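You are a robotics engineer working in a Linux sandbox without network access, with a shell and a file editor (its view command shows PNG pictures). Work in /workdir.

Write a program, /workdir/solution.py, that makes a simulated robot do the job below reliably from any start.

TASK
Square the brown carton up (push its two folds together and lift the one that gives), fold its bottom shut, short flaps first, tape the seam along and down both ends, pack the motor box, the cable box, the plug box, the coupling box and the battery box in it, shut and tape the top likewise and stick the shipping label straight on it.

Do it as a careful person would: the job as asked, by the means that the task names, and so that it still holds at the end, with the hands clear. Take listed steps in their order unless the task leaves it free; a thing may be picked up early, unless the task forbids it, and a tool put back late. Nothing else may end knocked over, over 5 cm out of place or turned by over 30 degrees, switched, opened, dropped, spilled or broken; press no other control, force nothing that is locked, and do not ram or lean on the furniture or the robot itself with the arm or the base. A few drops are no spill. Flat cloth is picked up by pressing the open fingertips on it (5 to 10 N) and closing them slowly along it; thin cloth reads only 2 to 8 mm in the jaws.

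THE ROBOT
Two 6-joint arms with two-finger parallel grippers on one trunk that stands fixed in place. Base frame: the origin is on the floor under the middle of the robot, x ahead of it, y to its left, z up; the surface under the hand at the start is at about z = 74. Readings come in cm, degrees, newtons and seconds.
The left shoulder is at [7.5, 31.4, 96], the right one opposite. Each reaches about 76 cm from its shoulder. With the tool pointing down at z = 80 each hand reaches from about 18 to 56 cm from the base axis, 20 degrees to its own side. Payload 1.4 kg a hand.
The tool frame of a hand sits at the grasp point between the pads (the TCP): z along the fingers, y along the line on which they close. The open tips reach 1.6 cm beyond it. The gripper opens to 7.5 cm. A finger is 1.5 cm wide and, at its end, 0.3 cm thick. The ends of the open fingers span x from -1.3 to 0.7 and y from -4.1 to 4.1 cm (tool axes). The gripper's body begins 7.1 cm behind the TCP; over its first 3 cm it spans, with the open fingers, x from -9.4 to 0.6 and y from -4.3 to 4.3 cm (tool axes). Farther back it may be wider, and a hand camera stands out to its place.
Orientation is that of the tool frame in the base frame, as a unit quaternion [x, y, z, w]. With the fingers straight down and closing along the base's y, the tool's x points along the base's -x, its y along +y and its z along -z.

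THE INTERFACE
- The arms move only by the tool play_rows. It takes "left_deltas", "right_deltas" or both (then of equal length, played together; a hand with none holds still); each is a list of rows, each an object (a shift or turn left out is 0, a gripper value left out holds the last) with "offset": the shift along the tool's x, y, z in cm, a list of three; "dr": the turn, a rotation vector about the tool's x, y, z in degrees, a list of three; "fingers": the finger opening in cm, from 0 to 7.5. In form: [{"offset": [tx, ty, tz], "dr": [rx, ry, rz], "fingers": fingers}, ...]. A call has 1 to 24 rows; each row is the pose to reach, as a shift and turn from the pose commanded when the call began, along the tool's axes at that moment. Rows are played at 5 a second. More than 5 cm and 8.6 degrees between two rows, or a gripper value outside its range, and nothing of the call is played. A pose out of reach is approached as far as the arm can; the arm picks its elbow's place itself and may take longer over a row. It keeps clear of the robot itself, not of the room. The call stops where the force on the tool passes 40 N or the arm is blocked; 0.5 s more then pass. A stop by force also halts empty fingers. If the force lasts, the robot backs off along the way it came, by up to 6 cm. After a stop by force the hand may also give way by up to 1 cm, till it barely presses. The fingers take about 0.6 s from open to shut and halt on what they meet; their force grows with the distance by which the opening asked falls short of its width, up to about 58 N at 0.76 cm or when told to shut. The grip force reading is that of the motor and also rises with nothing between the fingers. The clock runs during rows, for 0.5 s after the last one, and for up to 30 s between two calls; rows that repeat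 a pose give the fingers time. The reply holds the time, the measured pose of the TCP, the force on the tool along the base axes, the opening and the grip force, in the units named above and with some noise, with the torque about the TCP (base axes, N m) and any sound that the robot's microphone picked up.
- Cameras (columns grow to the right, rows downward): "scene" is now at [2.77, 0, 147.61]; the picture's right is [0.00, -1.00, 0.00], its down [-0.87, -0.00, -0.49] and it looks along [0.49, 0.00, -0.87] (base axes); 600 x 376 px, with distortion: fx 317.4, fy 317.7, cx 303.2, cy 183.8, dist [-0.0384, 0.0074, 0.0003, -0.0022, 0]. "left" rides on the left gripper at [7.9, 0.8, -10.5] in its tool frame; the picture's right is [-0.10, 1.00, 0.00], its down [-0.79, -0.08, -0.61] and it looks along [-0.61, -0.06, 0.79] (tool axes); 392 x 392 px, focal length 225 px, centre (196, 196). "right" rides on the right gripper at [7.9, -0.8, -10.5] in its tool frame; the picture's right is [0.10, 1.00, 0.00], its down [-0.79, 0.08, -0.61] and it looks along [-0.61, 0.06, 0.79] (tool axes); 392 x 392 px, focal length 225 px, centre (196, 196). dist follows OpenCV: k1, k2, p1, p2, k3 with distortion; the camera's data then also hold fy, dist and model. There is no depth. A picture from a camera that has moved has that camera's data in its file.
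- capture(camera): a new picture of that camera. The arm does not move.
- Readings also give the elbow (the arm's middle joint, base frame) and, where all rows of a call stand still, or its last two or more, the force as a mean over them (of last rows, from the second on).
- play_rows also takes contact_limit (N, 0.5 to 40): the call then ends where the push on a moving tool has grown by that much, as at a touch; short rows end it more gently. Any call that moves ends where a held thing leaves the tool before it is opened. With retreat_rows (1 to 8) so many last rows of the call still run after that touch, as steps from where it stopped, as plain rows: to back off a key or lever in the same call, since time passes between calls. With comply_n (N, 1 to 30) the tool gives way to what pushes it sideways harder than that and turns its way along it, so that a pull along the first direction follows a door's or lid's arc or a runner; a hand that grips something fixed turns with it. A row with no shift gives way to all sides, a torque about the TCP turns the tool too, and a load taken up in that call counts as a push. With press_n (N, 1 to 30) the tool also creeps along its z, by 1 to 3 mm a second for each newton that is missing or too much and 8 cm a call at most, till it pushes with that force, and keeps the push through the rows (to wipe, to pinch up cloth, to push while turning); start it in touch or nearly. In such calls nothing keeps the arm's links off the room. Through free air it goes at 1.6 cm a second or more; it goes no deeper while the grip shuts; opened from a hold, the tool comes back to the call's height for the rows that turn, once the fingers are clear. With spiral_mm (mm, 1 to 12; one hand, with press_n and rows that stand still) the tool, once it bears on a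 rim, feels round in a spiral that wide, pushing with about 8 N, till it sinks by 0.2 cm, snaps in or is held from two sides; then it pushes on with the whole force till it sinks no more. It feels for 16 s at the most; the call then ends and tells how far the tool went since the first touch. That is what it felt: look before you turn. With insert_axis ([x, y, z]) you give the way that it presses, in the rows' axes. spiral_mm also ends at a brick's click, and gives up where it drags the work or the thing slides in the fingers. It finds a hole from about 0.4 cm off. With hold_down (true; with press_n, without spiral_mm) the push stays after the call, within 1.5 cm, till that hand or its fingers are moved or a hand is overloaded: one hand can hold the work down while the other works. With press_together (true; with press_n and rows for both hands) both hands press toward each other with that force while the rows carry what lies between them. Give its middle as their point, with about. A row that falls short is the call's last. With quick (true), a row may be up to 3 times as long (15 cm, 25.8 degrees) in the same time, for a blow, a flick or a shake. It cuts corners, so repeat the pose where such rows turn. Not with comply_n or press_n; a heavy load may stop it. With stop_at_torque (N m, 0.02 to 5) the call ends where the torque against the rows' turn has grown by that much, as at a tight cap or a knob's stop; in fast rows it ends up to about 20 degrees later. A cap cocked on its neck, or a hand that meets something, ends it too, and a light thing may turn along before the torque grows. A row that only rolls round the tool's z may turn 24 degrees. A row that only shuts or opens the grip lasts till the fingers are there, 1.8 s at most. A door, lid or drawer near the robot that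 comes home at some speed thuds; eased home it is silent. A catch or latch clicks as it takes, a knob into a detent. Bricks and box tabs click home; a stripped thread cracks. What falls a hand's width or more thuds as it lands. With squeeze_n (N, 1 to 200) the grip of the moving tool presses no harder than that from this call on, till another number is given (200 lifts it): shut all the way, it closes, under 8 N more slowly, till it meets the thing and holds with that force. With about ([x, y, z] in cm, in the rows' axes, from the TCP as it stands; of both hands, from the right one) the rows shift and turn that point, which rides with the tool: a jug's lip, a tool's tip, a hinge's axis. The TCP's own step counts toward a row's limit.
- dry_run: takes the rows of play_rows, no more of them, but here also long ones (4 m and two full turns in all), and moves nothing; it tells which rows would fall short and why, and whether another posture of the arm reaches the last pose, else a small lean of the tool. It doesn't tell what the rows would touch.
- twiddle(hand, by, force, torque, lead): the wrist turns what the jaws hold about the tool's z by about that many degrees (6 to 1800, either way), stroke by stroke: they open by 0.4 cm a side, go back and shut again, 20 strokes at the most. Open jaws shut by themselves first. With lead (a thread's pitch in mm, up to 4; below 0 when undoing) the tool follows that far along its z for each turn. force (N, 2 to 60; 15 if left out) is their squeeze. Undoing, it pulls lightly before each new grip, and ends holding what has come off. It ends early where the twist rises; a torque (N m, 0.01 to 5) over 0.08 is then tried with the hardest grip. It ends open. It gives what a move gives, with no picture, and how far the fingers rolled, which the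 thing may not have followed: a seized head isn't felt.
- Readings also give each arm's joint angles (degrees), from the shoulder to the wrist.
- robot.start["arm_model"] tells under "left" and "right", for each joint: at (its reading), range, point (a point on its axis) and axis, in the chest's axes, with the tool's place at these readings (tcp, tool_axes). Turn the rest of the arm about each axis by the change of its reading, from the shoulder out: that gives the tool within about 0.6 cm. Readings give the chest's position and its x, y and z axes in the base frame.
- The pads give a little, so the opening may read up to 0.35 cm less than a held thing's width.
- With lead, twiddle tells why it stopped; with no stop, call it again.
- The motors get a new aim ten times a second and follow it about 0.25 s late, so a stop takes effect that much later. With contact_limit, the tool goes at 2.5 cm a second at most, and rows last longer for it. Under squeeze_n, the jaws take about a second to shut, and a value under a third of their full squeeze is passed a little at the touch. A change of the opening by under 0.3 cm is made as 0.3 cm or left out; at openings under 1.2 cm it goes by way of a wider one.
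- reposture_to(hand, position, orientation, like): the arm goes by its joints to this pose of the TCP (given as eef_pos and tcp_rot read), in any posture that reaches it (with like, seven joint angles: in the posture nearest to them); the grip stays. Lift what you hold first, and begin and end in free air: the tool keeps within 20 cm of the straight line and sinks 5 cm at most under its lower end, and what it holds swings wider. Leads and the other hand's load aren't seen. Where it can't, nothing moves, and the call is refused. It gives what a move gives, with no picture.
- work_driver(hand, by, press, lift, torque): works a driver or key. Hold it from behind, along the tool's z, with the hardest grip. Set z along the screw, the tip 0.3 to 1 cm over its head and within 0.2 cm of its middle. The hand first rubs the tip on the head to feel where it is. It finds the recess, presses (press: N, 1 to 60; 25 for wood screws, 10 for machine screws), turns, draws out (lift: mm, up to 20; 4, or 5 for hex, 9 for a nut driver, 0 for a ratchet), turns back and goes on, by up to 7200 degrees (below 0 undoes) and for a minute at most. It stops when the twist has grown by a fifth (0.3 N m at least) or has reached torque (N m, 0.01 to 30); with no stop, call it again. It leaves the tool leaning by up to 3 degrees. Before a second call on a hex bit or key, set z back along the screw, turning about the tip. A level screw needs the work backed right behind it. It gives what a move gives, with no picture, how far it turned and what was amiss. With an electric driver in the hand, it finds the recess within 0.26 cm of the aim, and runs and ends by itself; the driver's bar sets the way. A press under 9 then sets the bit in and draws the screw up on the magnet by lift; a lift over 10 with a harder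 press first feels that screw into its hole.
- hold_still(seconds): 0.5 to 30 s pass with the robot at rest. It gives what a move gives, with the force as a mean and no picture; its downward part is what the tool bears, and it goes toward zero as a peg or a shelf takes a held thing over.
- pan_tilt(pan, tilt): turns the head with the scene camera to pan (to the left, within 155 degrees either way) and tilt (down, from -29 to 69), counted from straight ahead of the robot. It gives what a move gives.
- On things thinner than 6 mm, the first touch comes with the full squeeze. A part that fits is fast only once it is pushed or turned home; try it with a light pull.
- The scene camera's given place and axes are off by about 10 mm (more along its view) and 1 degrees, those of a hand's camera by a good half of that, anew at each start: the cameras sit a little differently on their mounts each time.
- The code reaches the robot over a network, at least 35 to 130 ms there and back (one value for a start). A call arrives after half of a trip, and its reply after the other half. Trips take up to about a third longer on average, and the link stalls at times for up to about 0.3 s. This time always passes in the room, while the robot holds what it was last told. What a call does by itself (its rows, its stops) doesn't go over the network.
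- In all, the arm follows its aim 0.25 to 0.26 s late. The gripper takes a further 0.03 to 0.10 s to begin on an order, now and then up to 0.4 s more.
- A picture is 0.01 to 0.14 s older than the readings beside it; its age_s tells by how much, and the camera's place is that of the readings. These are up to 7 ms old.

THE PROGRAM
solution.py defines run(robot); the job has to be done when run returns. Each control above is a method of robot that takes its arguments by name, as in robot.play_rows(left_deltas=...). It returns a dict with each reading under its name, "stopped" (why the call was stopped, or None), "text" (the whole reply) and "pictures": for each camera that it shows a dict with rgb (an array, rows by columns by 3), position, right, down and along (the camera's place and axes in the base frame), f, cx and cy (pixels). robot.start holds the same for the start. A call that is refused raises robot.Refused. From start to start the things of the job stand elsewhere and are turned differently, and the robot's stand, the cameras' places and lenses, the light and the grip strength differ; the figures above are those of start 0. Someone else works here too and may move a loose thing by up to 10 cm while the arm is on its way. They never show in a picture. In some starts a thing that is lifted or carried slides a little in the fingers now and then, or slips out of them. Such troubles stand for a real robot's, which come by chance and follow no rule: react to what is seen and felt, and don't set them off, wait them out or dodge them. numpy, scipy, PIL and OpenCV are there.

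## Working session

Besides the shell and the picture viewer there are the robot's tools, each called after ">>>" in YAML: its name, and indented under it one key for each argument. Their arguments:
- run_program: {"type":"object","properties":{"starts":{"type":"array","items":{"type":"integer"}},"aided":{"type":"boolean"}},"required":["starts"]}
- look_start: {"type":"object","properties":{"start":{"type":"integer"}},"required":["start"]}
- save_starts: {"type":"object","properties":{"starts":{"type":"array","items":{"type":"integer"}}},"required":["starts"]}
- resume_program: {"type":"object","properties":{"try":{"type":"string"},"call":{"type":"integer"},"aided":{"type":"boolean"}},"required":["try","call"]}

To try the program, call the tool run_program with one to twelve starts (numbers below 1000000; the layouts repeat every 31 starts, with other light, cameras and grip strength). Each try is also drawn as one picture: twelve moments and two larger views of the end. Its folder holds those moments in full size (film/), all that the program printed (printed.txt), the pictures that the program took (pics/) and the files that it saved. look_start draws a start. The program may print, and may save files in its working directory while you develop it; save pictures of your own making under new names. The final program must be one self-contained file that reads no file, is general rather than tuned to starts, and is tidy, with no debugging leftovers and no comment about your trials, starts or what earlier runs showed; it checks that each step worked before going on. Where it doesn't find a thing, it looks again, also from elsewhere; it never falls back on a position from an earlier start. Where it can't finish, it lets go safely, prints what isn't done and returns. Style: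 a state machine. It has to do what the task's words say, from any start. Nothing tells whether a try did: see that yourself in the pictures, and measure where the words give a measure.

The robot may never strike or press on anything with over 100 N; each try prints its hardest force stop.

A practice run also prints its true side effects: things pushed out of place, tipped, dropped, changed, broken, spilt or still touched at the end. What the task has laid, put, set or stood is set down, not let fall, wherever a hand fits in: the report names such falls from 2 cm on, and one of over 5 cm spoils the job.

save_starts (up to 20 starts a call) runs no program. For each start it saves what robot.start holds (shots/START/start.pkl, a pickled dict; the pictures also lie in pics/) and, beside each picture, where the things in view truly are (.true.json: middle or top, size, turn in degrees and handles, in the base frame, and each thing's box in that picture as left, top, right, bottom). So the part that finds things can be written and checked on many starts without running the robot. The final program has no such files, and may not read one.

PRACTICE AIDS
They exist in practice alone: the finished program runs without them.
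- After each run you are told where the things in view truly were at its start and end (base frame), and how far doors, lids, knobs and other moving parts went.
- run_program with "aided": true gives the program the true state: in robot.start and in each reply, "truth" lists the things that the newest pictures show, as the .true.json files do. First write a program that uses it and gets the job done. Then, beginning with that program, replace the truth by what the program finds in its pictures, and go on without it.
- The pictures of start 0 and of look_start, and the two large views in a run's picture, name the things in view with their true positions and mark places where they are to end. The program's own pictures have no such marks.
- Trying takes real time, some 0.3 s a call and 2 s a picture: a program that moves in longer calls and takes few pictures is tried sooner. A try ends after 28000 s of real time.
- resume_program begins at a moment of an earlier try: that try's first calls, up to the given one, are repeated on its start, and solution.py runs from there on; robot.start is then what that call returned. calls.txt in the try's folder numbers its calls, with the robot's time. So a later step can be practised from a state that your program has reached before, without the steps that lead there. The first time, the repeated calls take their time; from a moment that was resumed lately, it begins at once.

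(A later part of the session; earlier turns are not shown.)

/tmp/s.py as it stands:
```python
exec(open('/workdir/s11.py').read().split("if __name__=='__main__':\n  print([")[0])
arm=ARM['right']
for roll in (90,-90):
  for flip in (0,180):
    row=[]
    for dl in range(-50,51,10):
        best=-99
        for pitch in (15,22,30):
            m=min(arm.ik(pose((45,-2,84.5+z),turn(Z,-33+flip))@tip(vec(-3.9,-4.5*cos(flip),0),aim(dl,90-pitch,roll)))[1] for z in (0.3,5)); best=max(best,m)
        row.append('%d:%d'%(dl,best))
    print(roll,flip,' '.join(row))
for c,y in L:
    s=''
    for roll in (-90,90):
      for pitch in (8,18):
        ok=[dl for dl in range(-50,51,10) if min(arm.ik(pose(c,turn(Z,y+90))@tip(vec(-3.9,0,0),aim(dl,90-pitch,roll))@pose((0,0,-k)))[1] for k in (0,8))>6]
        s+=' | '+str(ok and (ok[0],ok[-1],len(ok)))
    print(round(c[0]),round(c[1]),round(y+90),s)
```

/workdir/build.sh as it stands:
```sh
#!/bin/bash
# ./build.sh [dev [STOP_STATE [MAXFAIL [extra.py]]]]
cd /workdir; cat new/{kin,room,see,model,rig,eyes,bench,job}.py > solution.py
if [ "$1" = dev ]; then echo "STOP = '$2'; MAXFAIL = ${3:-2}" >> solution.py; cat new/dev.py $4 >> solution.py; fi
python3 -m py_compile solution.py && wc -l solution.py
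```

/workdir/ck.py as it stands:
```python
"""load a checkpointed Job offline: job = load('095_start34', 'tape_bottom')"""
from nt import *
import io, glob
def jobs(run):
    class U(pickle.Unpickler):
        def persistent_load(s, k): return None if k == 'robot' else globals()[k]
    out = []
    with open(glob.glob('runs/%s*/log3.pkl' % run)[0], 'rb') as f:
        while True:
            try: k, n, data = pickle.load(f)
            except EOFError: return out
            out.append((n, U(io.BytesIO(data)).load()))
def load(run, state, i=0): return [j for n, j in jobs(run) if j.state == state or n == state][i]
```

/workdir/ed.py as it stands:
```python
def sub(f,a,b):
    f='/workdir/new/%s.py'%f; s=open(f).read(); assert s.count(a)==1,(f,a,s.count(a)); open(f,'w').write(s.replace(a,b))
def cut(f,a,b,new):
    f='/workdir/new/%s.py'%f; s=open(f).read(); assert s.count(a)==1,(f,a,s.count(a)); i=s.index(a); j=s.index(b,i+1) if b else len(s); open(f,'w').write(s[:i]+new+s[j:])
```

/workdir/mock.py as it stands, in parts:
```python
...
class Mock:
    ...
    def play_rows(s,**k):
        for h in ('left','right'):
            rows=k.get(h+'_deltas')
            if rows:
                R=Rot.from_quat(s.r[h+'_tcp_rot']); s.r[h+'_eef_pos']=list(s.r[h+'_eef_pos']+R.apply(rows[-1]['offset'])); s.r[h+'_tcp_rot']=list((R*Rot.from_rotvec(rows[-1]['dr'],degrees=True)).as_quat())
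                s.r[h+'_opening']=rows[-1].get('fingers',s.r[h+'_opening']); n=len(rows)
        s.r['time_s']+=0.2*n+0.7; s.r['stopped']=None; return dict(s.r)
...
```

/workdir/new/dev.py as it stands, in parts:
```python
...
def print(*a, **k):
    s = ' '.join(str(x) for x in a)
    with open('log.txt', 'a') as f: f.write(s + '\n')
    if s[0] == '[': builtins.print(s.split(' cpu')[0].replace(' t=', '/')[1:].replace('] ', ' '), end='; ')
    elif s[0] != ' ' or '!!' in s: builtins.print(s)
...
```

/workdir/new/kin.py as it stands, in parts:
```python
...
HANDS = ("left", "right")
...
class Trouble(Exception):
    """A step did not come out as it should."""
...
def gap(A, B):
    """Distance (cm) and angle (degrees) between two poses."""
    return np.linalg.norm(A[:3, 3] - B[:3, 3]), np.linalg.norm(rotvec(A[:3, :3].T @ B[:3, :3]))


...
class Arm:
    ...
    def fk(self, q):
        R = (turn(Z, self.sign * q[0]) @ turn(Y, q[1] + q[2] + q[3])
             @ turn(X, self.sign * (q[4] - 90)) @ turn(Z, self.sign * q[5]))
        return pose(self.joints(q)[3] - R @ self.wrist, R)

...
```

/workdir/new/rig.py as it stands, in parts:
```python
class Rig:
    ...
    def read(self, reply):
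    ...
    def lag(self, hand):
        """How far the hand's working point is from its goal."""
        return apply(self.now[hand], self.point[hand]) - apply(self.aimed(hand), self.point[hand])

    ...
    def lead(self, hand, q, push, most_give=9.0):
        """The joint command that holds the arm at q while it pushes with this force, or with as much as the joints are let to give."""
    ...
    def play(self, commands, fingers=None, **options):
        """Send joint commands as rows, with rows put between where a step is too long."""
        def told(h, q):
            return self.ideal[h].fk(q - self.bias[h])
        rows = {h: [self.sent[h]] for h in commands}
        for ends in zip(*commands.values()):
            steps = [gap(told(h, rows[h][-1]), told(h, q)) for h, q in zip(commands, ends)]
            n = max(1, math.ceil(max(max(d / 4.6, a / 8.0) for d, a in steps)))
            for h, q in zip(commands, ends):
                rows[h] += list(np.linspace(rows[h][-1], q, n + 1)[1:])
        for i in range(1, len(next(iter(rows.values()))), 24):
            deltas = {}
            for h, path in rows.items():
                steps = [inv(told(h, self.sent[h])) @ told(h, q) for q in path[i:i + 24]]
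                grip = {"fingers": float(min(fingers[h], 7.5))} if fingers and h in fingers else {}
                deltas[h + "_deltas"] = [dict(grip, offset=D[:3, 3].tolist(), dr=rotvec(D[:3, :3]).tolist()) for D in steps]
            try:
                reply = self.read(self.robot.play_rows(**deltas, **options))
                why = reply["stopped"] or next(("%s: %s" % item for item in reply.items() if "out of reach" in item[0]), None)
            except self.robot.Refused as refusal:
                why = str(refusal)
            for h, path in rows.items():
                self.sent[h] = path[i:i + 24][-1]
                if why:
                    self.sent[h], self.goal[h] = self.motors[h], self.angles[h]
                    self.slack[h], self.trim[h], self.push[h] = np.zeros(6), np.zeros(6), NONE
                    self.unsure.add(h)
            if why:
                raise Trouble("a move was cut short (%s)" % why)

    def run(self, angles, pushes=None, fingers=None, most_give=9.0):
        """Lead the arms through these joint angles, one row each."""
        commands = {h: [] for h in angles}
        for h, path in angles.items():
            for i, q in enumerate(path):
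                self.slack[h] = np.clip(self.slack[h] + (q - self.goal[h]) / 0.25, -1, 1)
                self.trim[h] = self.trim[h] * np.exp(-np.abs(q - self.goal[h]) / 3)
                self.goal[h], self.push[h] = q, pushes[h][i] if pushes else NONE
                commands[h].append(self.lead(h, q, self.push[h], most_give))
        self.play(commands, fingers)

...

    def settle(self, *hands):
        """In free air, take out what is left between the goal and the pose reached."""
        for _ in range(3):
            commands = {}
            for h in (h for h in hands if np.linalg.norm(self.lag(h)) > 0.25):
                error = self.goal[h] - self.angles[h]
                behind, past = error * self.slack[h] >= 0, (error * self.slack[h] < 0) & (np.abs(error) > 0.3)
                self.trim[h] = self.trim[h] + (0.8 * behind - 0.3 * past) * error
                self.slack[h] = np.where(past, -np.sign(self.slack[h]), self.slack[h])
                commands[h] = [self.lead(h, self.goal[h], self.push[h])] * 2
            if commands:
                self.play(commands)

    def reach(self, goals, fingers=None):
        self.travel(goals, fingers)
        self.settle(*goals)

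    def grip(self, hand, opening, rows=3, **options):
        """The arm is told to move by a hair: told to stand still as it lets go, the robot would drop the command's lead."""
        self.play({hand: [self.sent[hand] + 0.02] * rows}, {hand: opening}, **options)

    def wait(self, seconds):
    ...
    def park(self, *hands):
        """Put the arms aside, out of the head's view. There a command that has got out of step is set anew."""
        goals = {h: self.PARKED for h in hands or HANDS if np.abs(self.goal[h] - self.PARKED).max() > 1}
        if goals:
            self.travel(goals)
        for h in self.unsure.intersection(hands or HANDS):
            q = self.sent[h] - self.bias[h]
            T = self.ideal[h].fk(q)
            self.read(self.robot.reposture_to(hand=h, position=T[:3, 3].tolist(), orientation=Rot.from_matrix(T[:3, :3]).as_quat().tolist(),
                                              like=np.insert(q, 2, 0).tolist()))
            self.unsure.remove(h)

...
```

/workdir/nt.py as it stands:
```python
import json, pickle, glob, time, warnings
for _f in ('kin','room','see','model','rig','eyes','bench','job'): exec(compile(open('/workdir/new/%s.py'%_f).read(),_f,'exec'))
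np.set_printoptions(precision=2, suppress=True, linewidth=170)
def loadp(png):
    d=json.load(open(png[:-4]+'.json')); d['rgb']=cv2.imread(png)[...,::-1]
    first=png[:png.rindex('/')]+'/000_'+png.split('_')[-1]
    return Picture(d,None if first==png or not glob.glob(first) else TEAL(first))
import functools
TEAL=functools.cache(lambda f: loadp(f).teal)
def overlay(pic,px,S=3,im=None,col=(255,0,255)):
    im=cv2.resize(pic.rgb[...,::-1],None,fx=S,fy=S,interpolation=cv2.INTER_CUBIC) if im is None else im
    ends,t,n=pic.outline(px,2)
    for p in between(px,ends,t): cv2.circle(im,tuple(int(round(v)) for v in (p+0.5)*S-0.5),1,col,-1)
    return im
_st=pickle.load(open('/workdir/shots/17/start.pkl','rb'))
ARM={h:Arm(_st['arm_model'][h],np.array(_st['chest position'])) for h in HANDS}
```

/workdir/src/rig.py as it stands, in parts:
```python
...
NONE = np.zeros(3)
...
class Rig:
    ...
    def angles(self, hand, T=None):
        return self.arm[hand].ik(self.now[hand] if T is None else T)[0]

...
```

```bash
cd /workdir && cat new/bench.py new/model.py
```

```text
class Bench:
    """Keeps track of the things on the table, picks them up and sets them down."""
    LOOKOUTS = {"left": ((35, 35), (55, 35), (60, 12), (30, 12)), "right": ((38, -38), (62, -35), (50, -12))}

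    def __init__(self, robot):
        self.rig = Rig(robot)
        self.eyes = Eyes(self.rig)
        self.room = self.rig.room
        self.place, self.seen = {}, []
        self.hold = None
        self.stance, self.carton = "lying", None

    def blocks(self, name, T):
        return [block(T, self.eyes.size[name])] if name in BOXES else gun_blocks(T) if name == "gun" else feeder_blocks(T)

    def note(self, name, T):
        self.place[name] = T
        self.room.things[name] = self.blocks(name, T)

    def shape(self, values):
        return lying_blocks(values) if self.stance == "lying" else standing_blocks(values, self.stance)

    def note_carton(self, values, stance=None):
        self.stance, self.carton = stance or self.stance, vec(*values)
        self.room.things["carton"] = self.shape(self.carton)

    def note_flaps(self, **angles):
        self.note_carton([*self.carton[:4]] + [angles.get(flap, now) for flap, now in zip(FLAPS, self.carton[4:])])

    def frame(self):
        return lying(*self.carton) if self.stance == "lying" else standing(self.carton, self.stance)

    def spot(self, pic, name, anywhere=True):
        """Look for a thing in the picture, first where it was, and note it if it is there."""
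        if name == "carton":
            spread, angles = ((3, 3, 8, 20), (85, 45, 5)) if self.stance == "lying" else ((3, 3, 8, 3) + (8,) * 4, (90, 120, 60))
            values = self.eyes.carton(pic, self.shape, self.carton, spread, angles * anywhere)
            if values is not None:
                self.note_carton(values)
            return values is not None
        T = self.eyes.thing(pic, name, self.place[name]) if name in self.place else None
        if T is None and anywhere:
            T = self.eyes.thing(pic, name, taken=self.room.blocks(("table", "trunk", "unknown", name)))
        if T is not None:
            self.note(name, T)
        return T is not None

    def look(self, *names):
        """Look over the table with the arms aside. What the head misses of the things named, a hand looks for."""
        self.rig.park()
        pic = self.eyes.capture("scene")
        self.seen = [name for name in dict.fromkeys(("carton", *names, *self.place)) if self.spot(pic, name)]
        for name in (name for name in names if name not in self.seen):
            hand = "right" if name in ("gun", "label") else "left"
            last = self.frame() if name == "carton" else self.place.get(name)
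            targets = ([] if last is None else [last[:2, 3]]) + list(self.LOOKOUTS[hand])
            views = (pic for p in targets for pic in self.eyes.views(hand, vec(*p, TABLE + 3), 2))
            if not any(self.spot(pic, name) for pic in views):
                raise Trouble("the %s is not to be seen" % name)
        return self.frame()

    def approach(self, goals, fingers):
        """Bring the hands near the carton, and see that it is still where it was."""
        before, C = self.carton, self.frame()
        self.rig.reach(goals, fingers)
        if not self.spot(self.eyes.capture("scene"), "carton", False) or not near(C, self.frame(), 1.1, 5):
            raise Trouble("the carton is no longer where it was")
        self.note_carton(before)

    def confirm(self, hand, name):
        """The pose of a thing as a hand sees it from near by; it must still be about where it was."""
        before = self.place[name]
        if not self.spot(self.eyes.capture(hand), name) or not near(before, self.place[name], 3, 15):
            raise Trouble("the %s is no longer where it was" % name)
        return self.place[name]

    def pick(self, hand, name, grip, width, squeeze, way=None):
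        """Grip a thing after a close look. grip is the tool's pose in the thing's frame, way the shift from which it comes in."""
        rig = self.rig
        way = -7 * grip[:3, 2] if way is None else way
        opening = min(width + 3.3, 7.5) if width else 5.5
        rig.reach({hand: self.place[name] @ pose(way) @ grip}, {hand: opening})
        T = self.confirm(hand, name)
        rig.follow({hand: [T @ pose(0.55 * way) @ grip]})
        rig.settle(hand)
        rig.follow({hand: [T @ grip]}, step=1)
        rig.grip(hand, 0, 6, squeeze_n=squeeze)
        if abs(rig.opening[hand] + 0.1 - width) > 0.55:
            rig.grip(hand, opening)
            rig.follow({hand: [T @ pose(way) @ grip]})
            raise Trouble("the fingers have missed the %s" % name)
        if width:
            del self.room.things[name]
            self.carry(hand, name, grip, self.place.pop(name))
            rig.follow({hand: [up(T @ grip, 0.8), up(T @ pose(0.3 * way) @ grip, 3)]}, step=1)

    def carry(self, hand, name, grip, source):
        self.hold = (hand, name, grip, source)
        balls, centre, point = (GUN_BALLS, 2.5 * X, ROLLER) if name == "gun" else (box_balls(self.eyes.size[name]), NONE, NONE)
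        B = inv(grip)
        self.rig.carry(hand, placed(B, balls), WEIGHT[name], apply(B, centre), apply(B, point))

    def regauge(self, most):
        """See how the thing sits in the fingers now, and give that grip. It may have moved by most (cm, degrees)."""
        hand, name, grip, source = self.hold
        seen = self.eyes.held(hand, name, grip)
        if seen is not None:
            self.carry(hand, name, seen, source)
            if not near(grip, seen, *most):
                raise Trouble("the %s has slid in the fingers" % name)
        return self.hold[2]

    def lower(self, T):
        """Set the held thing down at T, from just above, and open the fingers a little."""
        rig = self.rig
        hand, name, grip, _ = self.hold
        rig.follow({hand: [up(T @ grip, 1.2)]}, step=1)
        rig.settle(hand)
        rig.follow({hand: [T @ grip]}, step=0.4)
        rig.carry(hand)
        rig.press({hand: -Z})
        self.hold = None
        rig.grip(hand, rig.opening[hand] + 0.9)

    def put(self, T):
        """Set the held thing down on the table."""
        rig = self.rig
        hand, name, grip, _ = self.hold
        rig.travel({hand: up(T @ pose(-2 * grip[:3, 2]) @ grip, 3)})
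        self.lower(T)
        self.note(name, T)
        rig.grip(hand, rig.opening[hand] + 1.5, 2)
        rig.follow({hand: [back(T @ grip, 6)]})

    def let_go(self):
        """After trouble: take the empty hands away, then set down what is held."""
        rig = self.rig
        empty = [h for h in HANDS if not self.hold or h != self.hold[0]]
        for h in empty:
            rig.carry(h)
            rig.grip(h, max(rig.opening[h], 1.5), 2)
            rig.back_off(h)
        if not self.hold:
            return rig.park()
        hand, name, _, source = self.hold
        rig.back_off(hand)
        with contextlib.suppress(Trouble):
            rig.park(*empty)
        if rig.opening[hand] > 1:
            self.put(source)
        self.hold = None
        self.note(name, source)
        self.let_go()


# The carton's frame lies at its middle, with x along the long walls. Flaps are listed in the order of FLAPS.
FLAPS = {"right": (-Y, 8.7, 5.05), "far": (X, 12.17, 4.65), "left": (Y, 8.7, 5.05), "near": (-X, 12.17, 4.65)}
OPEN, SHUT = (0, 0, 0, 0), (90, 90, 90, 90)
MIDDLE = {"bottom up": TABLE + 13.55, "upright": TABLE + 5.25}
LID, FLOOR = 5.27, -4.45

# Size (along the fingers, across them, height) and colour, in the order of packing.
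BOXES = {"motor": ((12.5, 5.2, 4.3), "white"), "cable": ((11.0, 5.5, 3.6), "orange tape"), "plug": ((7.0, 4.8, 3.2), "green"),
         "coupling": ((4.2, 5.2, 4.0), "blue"), "battery": ((3.4, 6.0, 2.6), "yellow")}
WEIGHT = {"motor": 4.6, "cable": 1.8, "plug": 0.85, "coupling": 0.75, "battery": 0.35, "gun": 4.5}

# The gun's frame: x from the handle to the nose, z along the roll's axle, which stands upright on the table.
GUN_HEIGHT = TABLE + 2.9
HUB, HANDLE, ROLLER = vec(3.62, 1.15, 0), vec(-8.72, -1.44, 0), vec(13.9, -4.65, 0)
GUN_BALLS = np.array([(*HUB, 6.0), (9.5, -2.5, 0, 3.2), (13.5, -4.2, 0, 3.2)] + [(x, -1.44, 0, 1.8) for x in (-4, -7.5, -11, -14)])

# The label's frame: x along it, away from the end that sticks out of the feeder.
LABEL, LABEL_HEIGHT = (11.4, 7.6, 0.02), TABLE + 7.5


def carton_blocks(C, corner, upper, lower):
    """The carton's walls and flaps. corner is the angle between two walls; a flap's angle is 90 when it is shut."""
    d, n = vec(-cos(corner), sin(corner), 0), vec(sin(corner), cos(corner), 0)
    long, short = 8.5 * d + (0.06 + 0.14 * cos(corner)) * Y, 12 * X + 0.17 * cos(corner) * n
    walls = ((-long, -Y, 24.0), (short, n, 17.0), (long, Y, 24.0), (-short, -n, 17.0))
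    blocks = []
    for (middle, out, width), (_, _, hinge), angles in zip(walls, FLAPS.values(), zip(upper, lower)):
        along = vec(-out[1], out[0], 0)
        blocks.append(block(C @ pose(middle, np.array([out, along, Z]).T), (0.38, width, 2 * hinge)))
        for end, angle in zip((Z, -Z), angles):
            run, face = end * cos(angle) - out * sin(angle), out * cos(angle) + end * sin(angle)
            blocks.append(block(C @ pose(middle + end * hinge + 4.25 * run, np.array([face, along, run]).T), (0.38, width - 0.6, 8.5)))
    return blocks


def lying(x, y, yaw, corner):
    """The frame of a carton that lies on a long wall, whose middle is at x, y; its top points along yaw."""
    return flat(x, y, yaw) @ pose((0, -8.5 * cos(corner), 0.39 + 8.5 * sin(corner)), np.column_stack([Y, Z, X]))


def lying_blocks(values):
    return carton_blocks(lying(*values), values[3], OPEN, OPEN)


def standing(values, stance):
    return flat(*values[:3], MIDDLE[stance])


def standing_blocks(values, stance):
    """values: the carton's place and yaw, its corner angle and the angles of its upper flaps."""
    return carton_blocks(standing(values, stance), values[3], values[4:], OPEN if stance == "bottom up" else SHUT)


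def box_balls(size):
    a, b, h = vec(*size) / 2 - 1
    return np.array([(x, y, z, 1.3) for x in np.linspace(-a, a, 2 + int(a)) for y in (-b, b) for z in (-h, h)])


def box_pose(values, size):
    return flat(*values[:3], TABLE + size[2] / 2)


def gun_blocks(G):
    return [block(G @ pose(HUB), (10.8, 10.8, 5.8)), block(G @ pose(HANDLE), (12.6, 2.2, 3)), block(G @ pose((12, -3, 0)), (6.5, 5.5, 5.8))]


def disc(T, radius, height):
    """A disc, made of strips."""
    return [block(T @ flat(0, 0, angle, 0), (2 * radius * cos(5), 2 * radius * sin(5), height)) for angle in range(0, 180, 10)]


def red_parts(G):
    """The gun's handle and the face of its hub."""
    return [block(G @ pose(HANDLE), (12.4, 2.05, 2.6))] + disc(G @ pose(HUB + 2.45 * Z), 3.56, 0.1)


def feeder_blocks(L):
    return [block(L @ pose((2.7, 0, -3.8)), (11, 11.5, 7.5))]
```

```bash
cd /workdir && cat > e_.py <<'EOF'
from ed import *
cut('rig','''            try:
                reply = self.read(self.robot.play_rows(**deltas, **options))''','''    def run(self, angles''','''            try:
                reply = self.read(self.robot.play_rows(**deltas, **options))
            except self.robot.Refused as refusal:
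                self.break_off(refusal, ())
            if reply["stopped"]:
                self.break_off(reply["stopped"], HANDS)
            if any("out of reach" in key for key in reply):
                self.break_off("out of reach", rows)
            self.sent.update({h: path[i:i + 24][-1] for h, path in rows.items()})

    def break_off(self, why, halted):
        """Give up the goals after a move that was cut short. The robot now holds the halted arms where they stand."""
        self.sent.update({h: self.motors[h] for h in halted})
        for h in HANDS:
            self.goal[h], self.push[h], self.slack[h], self.trim[h] = self.angles[h], NONE, np.zeros(6), np.zeros(6)
        self.unsure = set(HANDS)
        raise Trouble("a move was cut short (%s)" % why)

''')
cut('rig','''    def settle(self''','''    def reach(self''','''    def settle(self, *hands):
        """In free air, take out what is left between the goal and the pose reached.

        A command that would stand far ahead of the resting tool is left out: the robot would take the arm for blocked."""
        for _ in range(3):
            commands = {}
            for h in (h for h in hands if np.linalg.norm(self.lag(h)) > 0.25):
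                error, trim, slack = self.goal[h] - self.angles[h], self.trim[h], self.slack[h]
                behind, past = error * slack >= 0, (error * slack < 0) & (np.abs(error) > 0.3)
                self.trim[h], self.slack[h] = trim + (0.8 * behind - 0.3 * past) * error, np.where(past, -np.sign(slack), slack)
                q = self.lead(h, self.goal[h], self.push[h])
                if gap(self.arm[h].fk(q), self.arm[h].fk(self.motors[h]))[0] < 5.8:
                    commands[h] = [q] * 2
                else:
                    self.trim[h], self.slack[h] = trim, slack
            if commands:
                self.play(commands)
        if any(np.linalg.norm(self.lag(h)) > 4 for h in hands):
            self.break_off("the arm stays far from its goal", ())

''')
EOF
python3 e_.py && sed -n 70,110p new/rig.py; cat mvs.py; cat mv.py; cat lg.sh; grep -h "^\[" runs/138_start67/log.txt | head -30
```

```text
        return own + self.burden(hand, q)

    def give(self, hand, q):
        """How far the links lie from the motors' angles: they bend under the weight and trail by their play."""
        return -self.FLEX * self.weight(hand, q) - self.PLAY * self.slack[hand]

    def lead(self, hand, q, push, most_give=9.0):
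        """The joint command that holds the arm at q while it pushes with this force, or with as much as the joints are let to give."""
        arm = self.arm[hand]
        torque = arm.torques(q, apply(arm.fk(q), self.point[hand]), push)
        torque /= max(1, np.abs(torque / self.STIFFNESS).max() / most_give)
        friction = (self.FRICTION + self.DRAG * np.abs(torque + self.weight(hand, q))) * self.slack[hand]
        ahead = (torque + self.burden(hand, q)) / self.STIFFNESS + friction - self.SAG - self.give(hand, q) + self.trim[hand]
        q = np.clip(q + ahead, arm.lo + 0.5, arm.hi - 0.5)
        straight = max(0, 4 - arm.bend + self.bias[hand][2] - q[2])
        return q + straight * vec(0, -0.5, 1, -0.5, 0, 0)

    def play(self, commands, fingers=None, **options):
        """Send joint commands as rows, with rows put between where a step is too long."""
        def told(h, q):
            return self.ideal[h].fk(q - self.bias[h])
        rows = {h: [self.sent[h]] for h in commands}
        for ends in zip(*commands.values()):
            steps = [gap(told(h, rows[h][-1]), told(h, q)) for h, q in zip(commands, ends)]
            n = max(1, math.ceil(max(max(d / 4.6, a / 8.0) for d, a in steps)))
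            for h, q in zip(commands, ends):
                rows[h] += list(np.linspace(rows[h][-1], q, n + 1)[1:])
        for i in range(1, len(next(iter(rows.values()))), 24):
            deltas = {}
            for h, path in rows.items():
                steps = [inv(told(h, self.sent[h])) @ told(h, q) for q in path[i:i + 24]]
                grip = {"fingers": float(min(fingers[h], 7.5))} if fingers and h in fingers else {}
                deltas[h + "_deltas"] = [dict(grip, offset=D[:3, 3].tolist(), dr=rotvec(D[:3, :3]).tolist()) for D in steps]
            try:
                reply = self.read(self.robot.play_rows(**deltas, **options))
            except self.robot.Refused as refusal:
                self.break_off(refusal, ())
            if reply["stopped"]:
                self.break_off(reply["stopped"], HANDS)
            if any("out of reach" in key for key in reply):
                self.break_off("out of reach", rows)
import mv,sys
from nt import *
M=mv.load(sys.argv[1]); a,b=int(sys.argv[2]),int(sys.argv[3]); hs=sys.argv[4] if len(sys.argv)>4 else 'lr'
np.set_printoptions(precision=1)
for x in M:
    if a<=x['n']<=b and x['h'][0] in hs:
        T=ARM[x['h']].fk(x['angles'])
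        print(' '.join(('%s %s %d tip%s lag%s push%s F%s q%s lead%s'%(x['n'],x['h'][0],len(x['rows']),apply(T,TIP),x['lag'],x['push'].round().astype(int),np.round(x['F']).astype(int),x['goal'].round().astype(int),(x['rows'][-1]-x['motors']).round().astype(int))).replace('[ ','[').split()))
import pickle,sys,glob,numpy as np
np.set_printoptions(precision=2,suppress=True,linewidth=170)
def load(r):
    out=[]
    for p in glob.glob('runs/%s*/moves.pkl'%r):
        with open(p,'rb') as f:
            while True:
                try: out.append(pickle.load(f))
                except EOFError: break
    return out
if __name__=='__main__':
    M=load(sys.argv[1])
    for h in ('left','right'):
        m=[x for x in M if x['h']==h and not np.any(x['push']) and x['load']==0]
        E=np.array([x['rows'][-1]-x['motors'] for x in m]); S=np.array([x['slack'] for x in m])
        print(h,len(m))
        for j in range(6):
            a,b=E[S[:,j]>0.99,j],E[S[:,j]<-0.99,j]
            print(j,'+',len(a),np.percentile(a,(10,30,50,70,90)),'-',len(b),np.percentile(b,(10,30,50,70,90)))
#!/bin/bash
# lg.sh RUN [from-pattern]
grep -v "^   [0-9]*s \(moto\|cabl\|plug\|coup\|batt\|labe\|gun\)" runs/$1*/log.txt | sed -n "/${2:-.}/,\$p" | cut -c1-${3:-190}
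[1 t=1] calibrate cpu1
[57 t=97] survey cpu6
[61 t=100] stage_gun cpu8
[81 t=127] clear cpu10
[98 t=150] clear cpu11
[118 t=175] clear cpu12
[138 t=204] clear cpu13
[158 t=235] clear cpu15
[161 t=240] slide cpu15
[171 t=258] clear cpu16
[174 t=263] square cpu16
[192 t=301] turn_over cpu18
[208 t=335] bottom_short cpu18
[221 t=364] bottom_long cpu19
[262 t=448] tape_bottom cpu23
[309 t=525] tape_bottom cpu25
[349 t=591] tape_bottom cpu28
[406 t=689] tape_bottom cpu33
```

```bash
cd /workdir && cat > /tmp/st.py <<'EOF'
import sys,glob,pickle,numpy as np
sys.path.insert(0,'/workdir')
np.set_printoptions(precision=1,suppress=True,linewidth=170)
import ck
# for every settle call with the gun: lead and lag before / after
for run in sorted(glob.glob('/workdir/runs/13[68]_*')):
    try:
        M=[];f=open(run+'/moves.pkl','rb')
        while True: M.append(pickle.load(f))
    except (EOFError,FileNotFoundError): pass
    big=[(m['n'],m['h'][0],round(float(np.linalg.norm(m['lag'])),1)) for m in M if len(m['rows'])==2 and np.allclose(m['rows'][0],m['rows'][1]) and np.linalg.norm(m['lag'])>1.6]
    print(run[-11:],len(M),big[:12])
EOF
python3 /tmp/st.py
```

```text
136_start35 592 []
136_start36 507 [(401, 'l', 1.8), (402, 'l', 2.0), (423, 'l', 2.3), (424, 'l', 2.3), (425, 'l', 2.2)]
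136_start37 536 []
136_start38 319 [(345, 'l', 1.6), (382, 'l', 1.9)]
136_start39 470 []
136_start40 269 []
136_start43 509 [(436, 'l', 2.6), (455, 'l', 2.7), (456, 'l', 2.7), (457, 'l', 2.5)]
136_start78 42 []
138_start62 599 [(519, 'l', 1.9), (520, 'l', 2.4), (521, 'l', 2.2)]
138_start63 551 []
138_start64 510 []
138_start65 487 []
138_start66 30 []
138_start67 339 [(303, 'l', 6.1), (323, 'l', 1.6), (329, 'l', 3.3), (344, 'l', 6.5), (355, 'l', 8.4), (356, 'l', 2.8), (360, 'l', 6.4), (361, 'l', 2.6), (372, 'l', 11.8), (373, 'l', 3.7), (374, 'l', 2.3), (377, 'l', 8.2)]
138_start68 496 []
138_start69 496 []
138_start70 579 [(445, 'l', 2.0)]
138_start78 340 [(299, 'l', 6.5), (311, 'l', 8.1), (312, 'l', 2.6), (316, 'l', 5.9), (317, 'l', 2.4), (328, 'l', 12.8), (329, 'l', 3.7), (330, 'l', 2.7), (333, 'l', 9.1), (334, 'l', 2.5), (335, 'l', 2.1), (345, 'l', 12.8)]
```

```bash
cd /workdir && cat > e_.py <<'EOF'
from ed import *
sub('rig','''        for h in self.unsure.intersection(hands or HANDS):
''','''        self.unsure.update(h for h in hands or HANDS if np.abs(self.sent[h] - self.motors[h]).max() > 4)
        for h in self.unsure.intersection(hands or HANDS):
''')
EOF
python3 e_.py && ./build.sh dev turn_upright 2
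```

```text
2134 solution.py
```

>>> resume_program:
  try: "138_start67"
  call: 262

```text
start 67: the program ran to its end; ended at 573 s after 64 calls; force stops 0; side effects: none; picture: runs/141_start67/film.png
truly, at the start (base frame, cm): motor box middle [29.4, 34.7, 76.1], turned 141.0 degrees; brown carton inside top [41.8, -5.0, 82.8], turned -72.0 degrees; cable box middle [43.1, 36.5, 75.8], turned -53.0 degrees; plug box middle [46.1, 23.4, 75.6], turned 46.0 degrees; coupling box middle [61.2, 18.5, 76.0], turned -121.0 degrees; battery box middle [65.6, 9.7, 75.3], turned -130.0 degrees; brown carton left bottom flap middle [36.4, -3.1, 74.9], turned to 0.0 degrees (shut 90.0, open 0.0); brown carton front bottom flap middle [37.1, -6.6, 74.2], turned to 0.0 degrees (shut 90.0, open 0.0); brown carton back bottom flap middle [42.3, -22.7, 75.2], turned to 0.0 degrees (shut 90.0, open 0.0); brown carton left wall middle [44.9, -0.3, 74.9], turned to 2.0 degrees (shut 90.0, open 0.0); brown carton back wall middle [51.2, -19.8, 75.2], turned to 178.0 degrees (shut 90.0, open 0.0); brown carton left top flap middle [53.5, 2.4, 74.9], turned to 0.0 degrees (shut 90.0, open 0.0); brown carton front top flap middle [54.9, -0.8, 74.2], turned to 0.0 degrees (shut 90.0, open 0.0); brown carton back top flap middle [60.2, -16.9, 75.2], turned to 0.0 degrees (shut 90.0, open 0.0)
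truly, at the end (base frame, cm): brown carton middle [42.7, -11.1, 87.6], turned -31.0 degrees; motor box middle [29.4, 34.7, 76.1], turned 141.0 degrees; brown carton inside top [47.2, -3.7, 92.1], turned -31.0 degrees; cable box middle [43.1, 36.5, 75.8], turned -53.0 degrees; plug box middle [59.8, 33.5, 75.6], turned 4.0 degrees; coupling box middle [55.3, 43.9, 76.0], turned -73.0 degrees; battery box middle [31.3, 46.7, 75.3], turned -116.0 degrees; shipping label middle [69.2, -41.6, 81.5], turned -75.0 degrees; brown carton right wall middle [57.7, -9.9, 87.6], turned to 89.5 degrees (shut 90.0, open 0.0); brown carton right bottom flap middle [54.0, -7.7, 92.0], turned to 93.7 degrees (shut 90.0, open 0.0); brown carton left wall middle [36.8, 2.6, 87.6], turned to 89.5 degrees (shut 90.0, open 0.0); brown carton left bottom flap middle [40.5, 0.3, 92.1], turned to 92.8 degrees (shut 90.0, open 0.0); brown carton front bottom flap middle [44.9, -7.4, 92.7], turned to 90.4 degrees (shut 90.0, open 0.0); brown carton right top flap middle [57.7, -9.9, 78.7], turned to -0.0 degrees (shut 90.0, open 0.0); brown carton back bottom flap middle [49.5, 0.0, 92.7], turned to 90.5 degrees (shut 90.0, open 0.0); label feeder middle [71.7, -40.9, 77.7], turned -75.0 degrees
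truly, parts that move: brown carton left bottom flap turns from 90 (shut) to 0 (open) degrees: 0 at the start, 0 to 157.4 on the way, 92.8 at the end; brown carton front bottom flap turns from 90 (shut) to 0 (open) degrees: 0 at the start, 0 to 90.5 on the way, 90.4 at the end; brown carton back bottom flap turns from 90 (shut) to 0 (open) degrees: 0 at the start, 0 to 90.5 on the way, 90.5 at the end; brown carton left wall turns from 90 (shut) to 0 (open) degrees: 2 at the start, 2 to 135 on the way, 89.5 at the end; brown carton back wall turns from 90 (shut) to 0 (open) degrees: 178 at the start, 45 to 178 on the way, 90.5 at the end; brown carton left top flap turns from 90 (shut) to 0 (open) degrees: 0 at the start, 0 to 0 on the way, 0 at the end; brown carton front top flap turns from 90 (shut) to 0 (open) degrees: 0 at the start, -0.5 to 1.8 on the way, 1.2 at the end; brown carton back top flap turns from 90 (shut) to 0 (open) degrees: 0 at the start, -0.1 to 4.3 on the way, 0.4 at the end
263/449 tape_bottom; 326/573 turn_upright;
```

```bash
cd /workdir && cat runs/141*/log.txt | cut -c1-200; python3 mvs.py 141 285 312 r | cut -c1-170
```

```text
[263 t=449] tape_bottom cpu1
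   265s carton [ 45  -2 -33  92  54  93  50  87]  q0.82
   265s gun(46 -51 35) q0.94
   265s labe(68 -41 15) q0.84
   265s moto(29 34 141) q0.97
   265s cabl(42 36 126) q0.93
   265s plug(59 33 8) q0.61
   265s coup(54 43 -162) q0.85
   265s batt(31 46 156) q0.81
   266s carton [ 45  -2 -33  92  54  93  49  87]  q0.81
   271H gun(46 -52 35) q0.89
   284 held gun [0.6 0.  0.1] [-0.2 -4.9 -0. ] q0.91
   317s carton [ 47  -4 -30  91  89  90  92  90]  q0.75
   317s gun(46 -51 35) q0.94
   318 taped [55. 58. 59. 58. 60. 60. 58. 61. 60. 60. 61.]
   321 taped [60. 69. 64.]
   325 taped [27. 25. 24.]
[326 t=573] turn_upright cpu7
286 r 3 tip[59.7 -8.1 107.2] lag[0.2 0.6 0.1] push[0 0 0] F[4 0 -8] q[10 27 75 16 48 -21] lead[0 -4 -2 -2 1 -1]
287 r 2 tip[59.4 -8.5 106.6] lag[-0.5 0.2 -0.3] push[0 0 0] F[11 2 -1] q[10 27 75 16 48 -21] lead[-1 -4 -1 -3 1 0]
288 r 9 tip[57.9 -7.6 111. ] lag[-0.1 0.8 0.3] push[-6 4 1] F[-5 -6 -9] q[11 24 71 22 48 -21] lead[2 0 -3 6 -7 10]
289 r 8 tip[55.6 -6.2 113.6] lag[-0.6 0.9 -0.4] push[0 0 0] F[11 2 2] q[14 20 69 26 52 -22] lead[0 -3 -1 -5 1 -1]
290 r 15 tip[45.9 -0.3 113.1] lag[-0.5 0.3 -0.5] push[-1 1 -8] F[5 0 6] q[30 2 93 16 68 -19] lead[0 0 0 3 1 2]
292 r 13 tip[35.2 6.8 111.8] lag[-0.6 0.5 -0.6] push[-1 1 -8] F[4 4 5] q[57 -7 108 6 100 -29] lead[1 1 0 4 1 2]
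293 r 16 tip[22.9 14.4 106.9] lag[-0.7 0.7 -0.4] push[-1 1 -7] F[1 -2 5] q[87 6 117 -18 136 -49] lead[0 2 -1 0 0 4]
296 r 2 tip[21. 15.7 105.1] lag[-1.7 1.6 -2.3] push[-1 1 -6] F[-1 -3 -4] q[89 8 116 -20 138 -51] lead[-1 1 -3 -1 1 0]
297 r 2 tip[20. 16.1 104.9] lag[-1.7 1.5 -2.5] push[-1 0 -3] F[1 -7 -5] q[91 10 115 -19 140 -50] lead[0 1 -4 0 2 -3]
298 r 6 tip[20.8 14.8 102.8] lag[-0.3 -1.7 -0.8] push[6 -4 0] F[-6 3 0] q[92 12 117 -24 141 -49] lead[-3 1 -2 1 6 -8]
299 r 4 tip[22.3 15.3 99.2] lag[1. -3. 0.3] push[7 -4 -1] F[-7 3 0] q[91 18 119 -32 140 -50] lead[-3 1 -1 0 6 -8]
300 r 6 tip[19.8 17.7 101.7] lag[-0.3 0.1 -0.2] push[0 0 0] F[2 1 -8] q[92 17 114 -23 140 -42] lead[0 -2 -4 1 1 -1]
301 r 8 tip[18.4 14.3 107.1] lag[-0.3 -0.1 -0.1] push[0 0 0] F[-1 -1 -8] q[90 1 112 0 131 -17] lead[-1 -1 -5 0 1 0]
306 r 48 tip[41. -55.9 78.9] lag[0.5 0.5 -0.3] push[0 0 0] F[1 1 -2] q[-51 42 94 43 70 95] lead[-1 -1 2 1 -6 2]
307 r 4 tip[41.6 -55.5 75.3] lag[0.5 0.4 -0. ] push[0 0 0] F[0 -1 -2] q[-50 47 95 36 70 96] lead[0 -1 2 -2 -6 1]
308 r 2 tip[41. -55.1 74.5] lag[0. 0.6 -1. ] push[0 0 0] F[3 -5 -6] q[-50 47 95 36 70 96] lead[-1 -4 2 -2 -3 1]
309 r 2 tip[40.9 -55.2 74.8] lag[0. 0.4 -0.8] push[0 0 0] F[6 -4 -8] q[-50 47 95 36 70 96] lead[-1 -5 2 0 -3 1]
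310 r 2 tip[40.8 -55.2 75.1] lag[-0.1 0.4 -0.5] push[0 0 0] F[5 -4 -8] q[-50 47 95 36 70 96] lead[-1 -5 2 0 -3 1]
311 r 3 tip[40.7 -55.5 74. ] lag[-0.1 0.1 -0.4] push[0 0 0] F[0 0 -1] q[-50 48 96 35 70 96] lead[-1 -1 2 -2 -3 1]
312 r 1 tip[40.7 -55.7 73.9] lag[-0.2 -0.1 -0.4] push[0 0 -1] F[0 -1 4] q[-50 48 96 35 70 96] lead[-1 0 3 -1 1 1]
```

>>> resume_program:
  try: "138_start78"
  call: 263

```text
start 78: the program ran to its end; ended at 600 s after 54 calls; force stops 0; side effects: none; picture: runs/142_start78/film.png
truly, at the start (base frame, cm): motor box middle [31.0, 13.9, 76.1], turned -120.0 degrees; brown carton inside top [37.2, -7.0, 82.8], turned -87.0 degrees; cable box middle [55.3, 35.9, 75.8], turned -81.0 degrees; plug box middle [68.0, 14.2, 75.6], turned -25.0 degrees; coupling box middle [38.8, 26.5, 76.0], turned 49.0 degrees; battery box middle [71.6, 4.3, 75.3], turned 24.0 degrees; shipping label middle [74.2, -45.5, 81.5], turned -98.0 degrees; brown carton front bottom flap middle [32.3, -7.2, 74.2], turned to 0.0 degrees (shut 90.0, open 0.0); brown carton left bottom flap middle [32.5, -3.7, 74.9], turned to 0.0 degrees (shut 90.0, open 0.0); brown carton back bottom flap middle [33.1, -24.2, 75.2], turned to 0.0 degrees (shut 90.0, open 0.0); brown carton left wall middle [41.5, -3.3, 74.9], turned to 2.0 degrees (shut 90.0, open 0.0); brown carton back wall middle [42.4, -23.8, 75.2], turned to 178.0 degrees (shut 90.0, open 0.0); brown carton front top flap middle [51.0, -6.4, 74.2], turned to 0.0 degrees (shut 90.0, open 0.0); brown carton left top flap middle [50.5, -2.9, 74.9], turned to 0.0 degrees (shut 90.0, open 0.0); brown carton back top flap middle [51.8, -23.3, 75.2], turned to 0.0 degrees (shut 90.0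, open 0.0); red tape gun middle [48.3, -42.4, 76.9], turned 14.0 degrees
truly, at the end (base frame, cm): brown carton middle [42.0, -11.0, 87.6], turned -32.0 degrees; motor box middle [37.8, 39.8, 76.1], turned -163.0 degrees; brown carton inside top [46.6, -3.6, 92.1], turned -32.0 degrees; plug box middle [68.0, 16.8, 75.6], turned -26.0 degrees; coupling box middle [35.7, 29.3, 76.0], turned 89.0 degrees; shipping label middle [74.2, -45.5, 81.5], turned -98.0 degrees; brown carton right wall middle [56.9, -10.0, 87.6], turned to 90.6 degrees (shut 90.0, open 0.0); brown carton right top flap middle [56.9, -10.1, 78.7], turned to -0.0 degrees (shut 90.0, open 0.0); brown carton front bottom flap middle [44.3, -7.3, 92.7], turned to 90.3 degrees (shut 90.0, open 0.0); brown carton front top flap middle [42.1, -10.9, 78.3], turned to 1.5 degrees (shut 90.0, open 0.0); brown carton left bottom flap middle [39.9, 0.6, 92.2], turned to 91.9 degrees (shut 90.0, open 0.0); brown carton left wall middle [36.2, 2.9, 87.6], turned to 90.6 degrees (shut 90.0, open 0.0); brown carton back bottom flap middle [48.8, 0.2, 92.7], turned to 90.2 degrees (shut 90.0, open 0.0); brown carton back wall middle [51.1, 3.8, 87.6], turned to 89.4 degrees (shut 90.0, open 0.0); brown carton back top flap middle [51.0, 3.8, 78.3], turned to 0.7 degrees (shut 90.0, open 0.0); carton leaflet middle [88.2, -14.8, 87.3], turned -85.0 degrees
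truly, parts that move: brown carton front bottom flap turns from 90 (shut) to 0 (open) degrees: 0 at the start, 0 to 90.3 on the way, 90.3 at the end; brown carton left bottom flap turns from 90 (shut) to 0 (open) degrees: 0 at the start, 0 to 92 on the way, 91.9 at the end; brown carton back bottom flap turns from 90 (shut) to 0 (open) degrees: 0 at the start, 0 to 90.2 on the way, 90.2 at the end; brown carton left wall turns from 90 (shut) to 0 (open) degrees: 2 at the start, 2 to 90.6 on the way, 90.6 at the end; brown carton back wall turns from 90 (shut) to 0 (open) degrees: 178 at the start, 89.4 to 178 on the way, 89.4 at the end; brown carton front top flap turns from 90 (shut) to 0 (open) degrees: 0 at the start, 0 to 2.7 on the way, 1.5 at the end; brown carton left top flap turns from 90 (shut) to 0 (open) degrees: 0 at the start, 0 to 0 on the way, 0 at the end; brown carton back top flap turns from 90 (shut) to 0 (open) degrees: 0 at the start, -0.3 to 1.6 on the way, 0.7 at the end
264/485 tape_bottom; 317/600 turn_upright;
```

```bash
cd /workdir && ./build.sh dev none 4
```

```text
2134 solution.py
```

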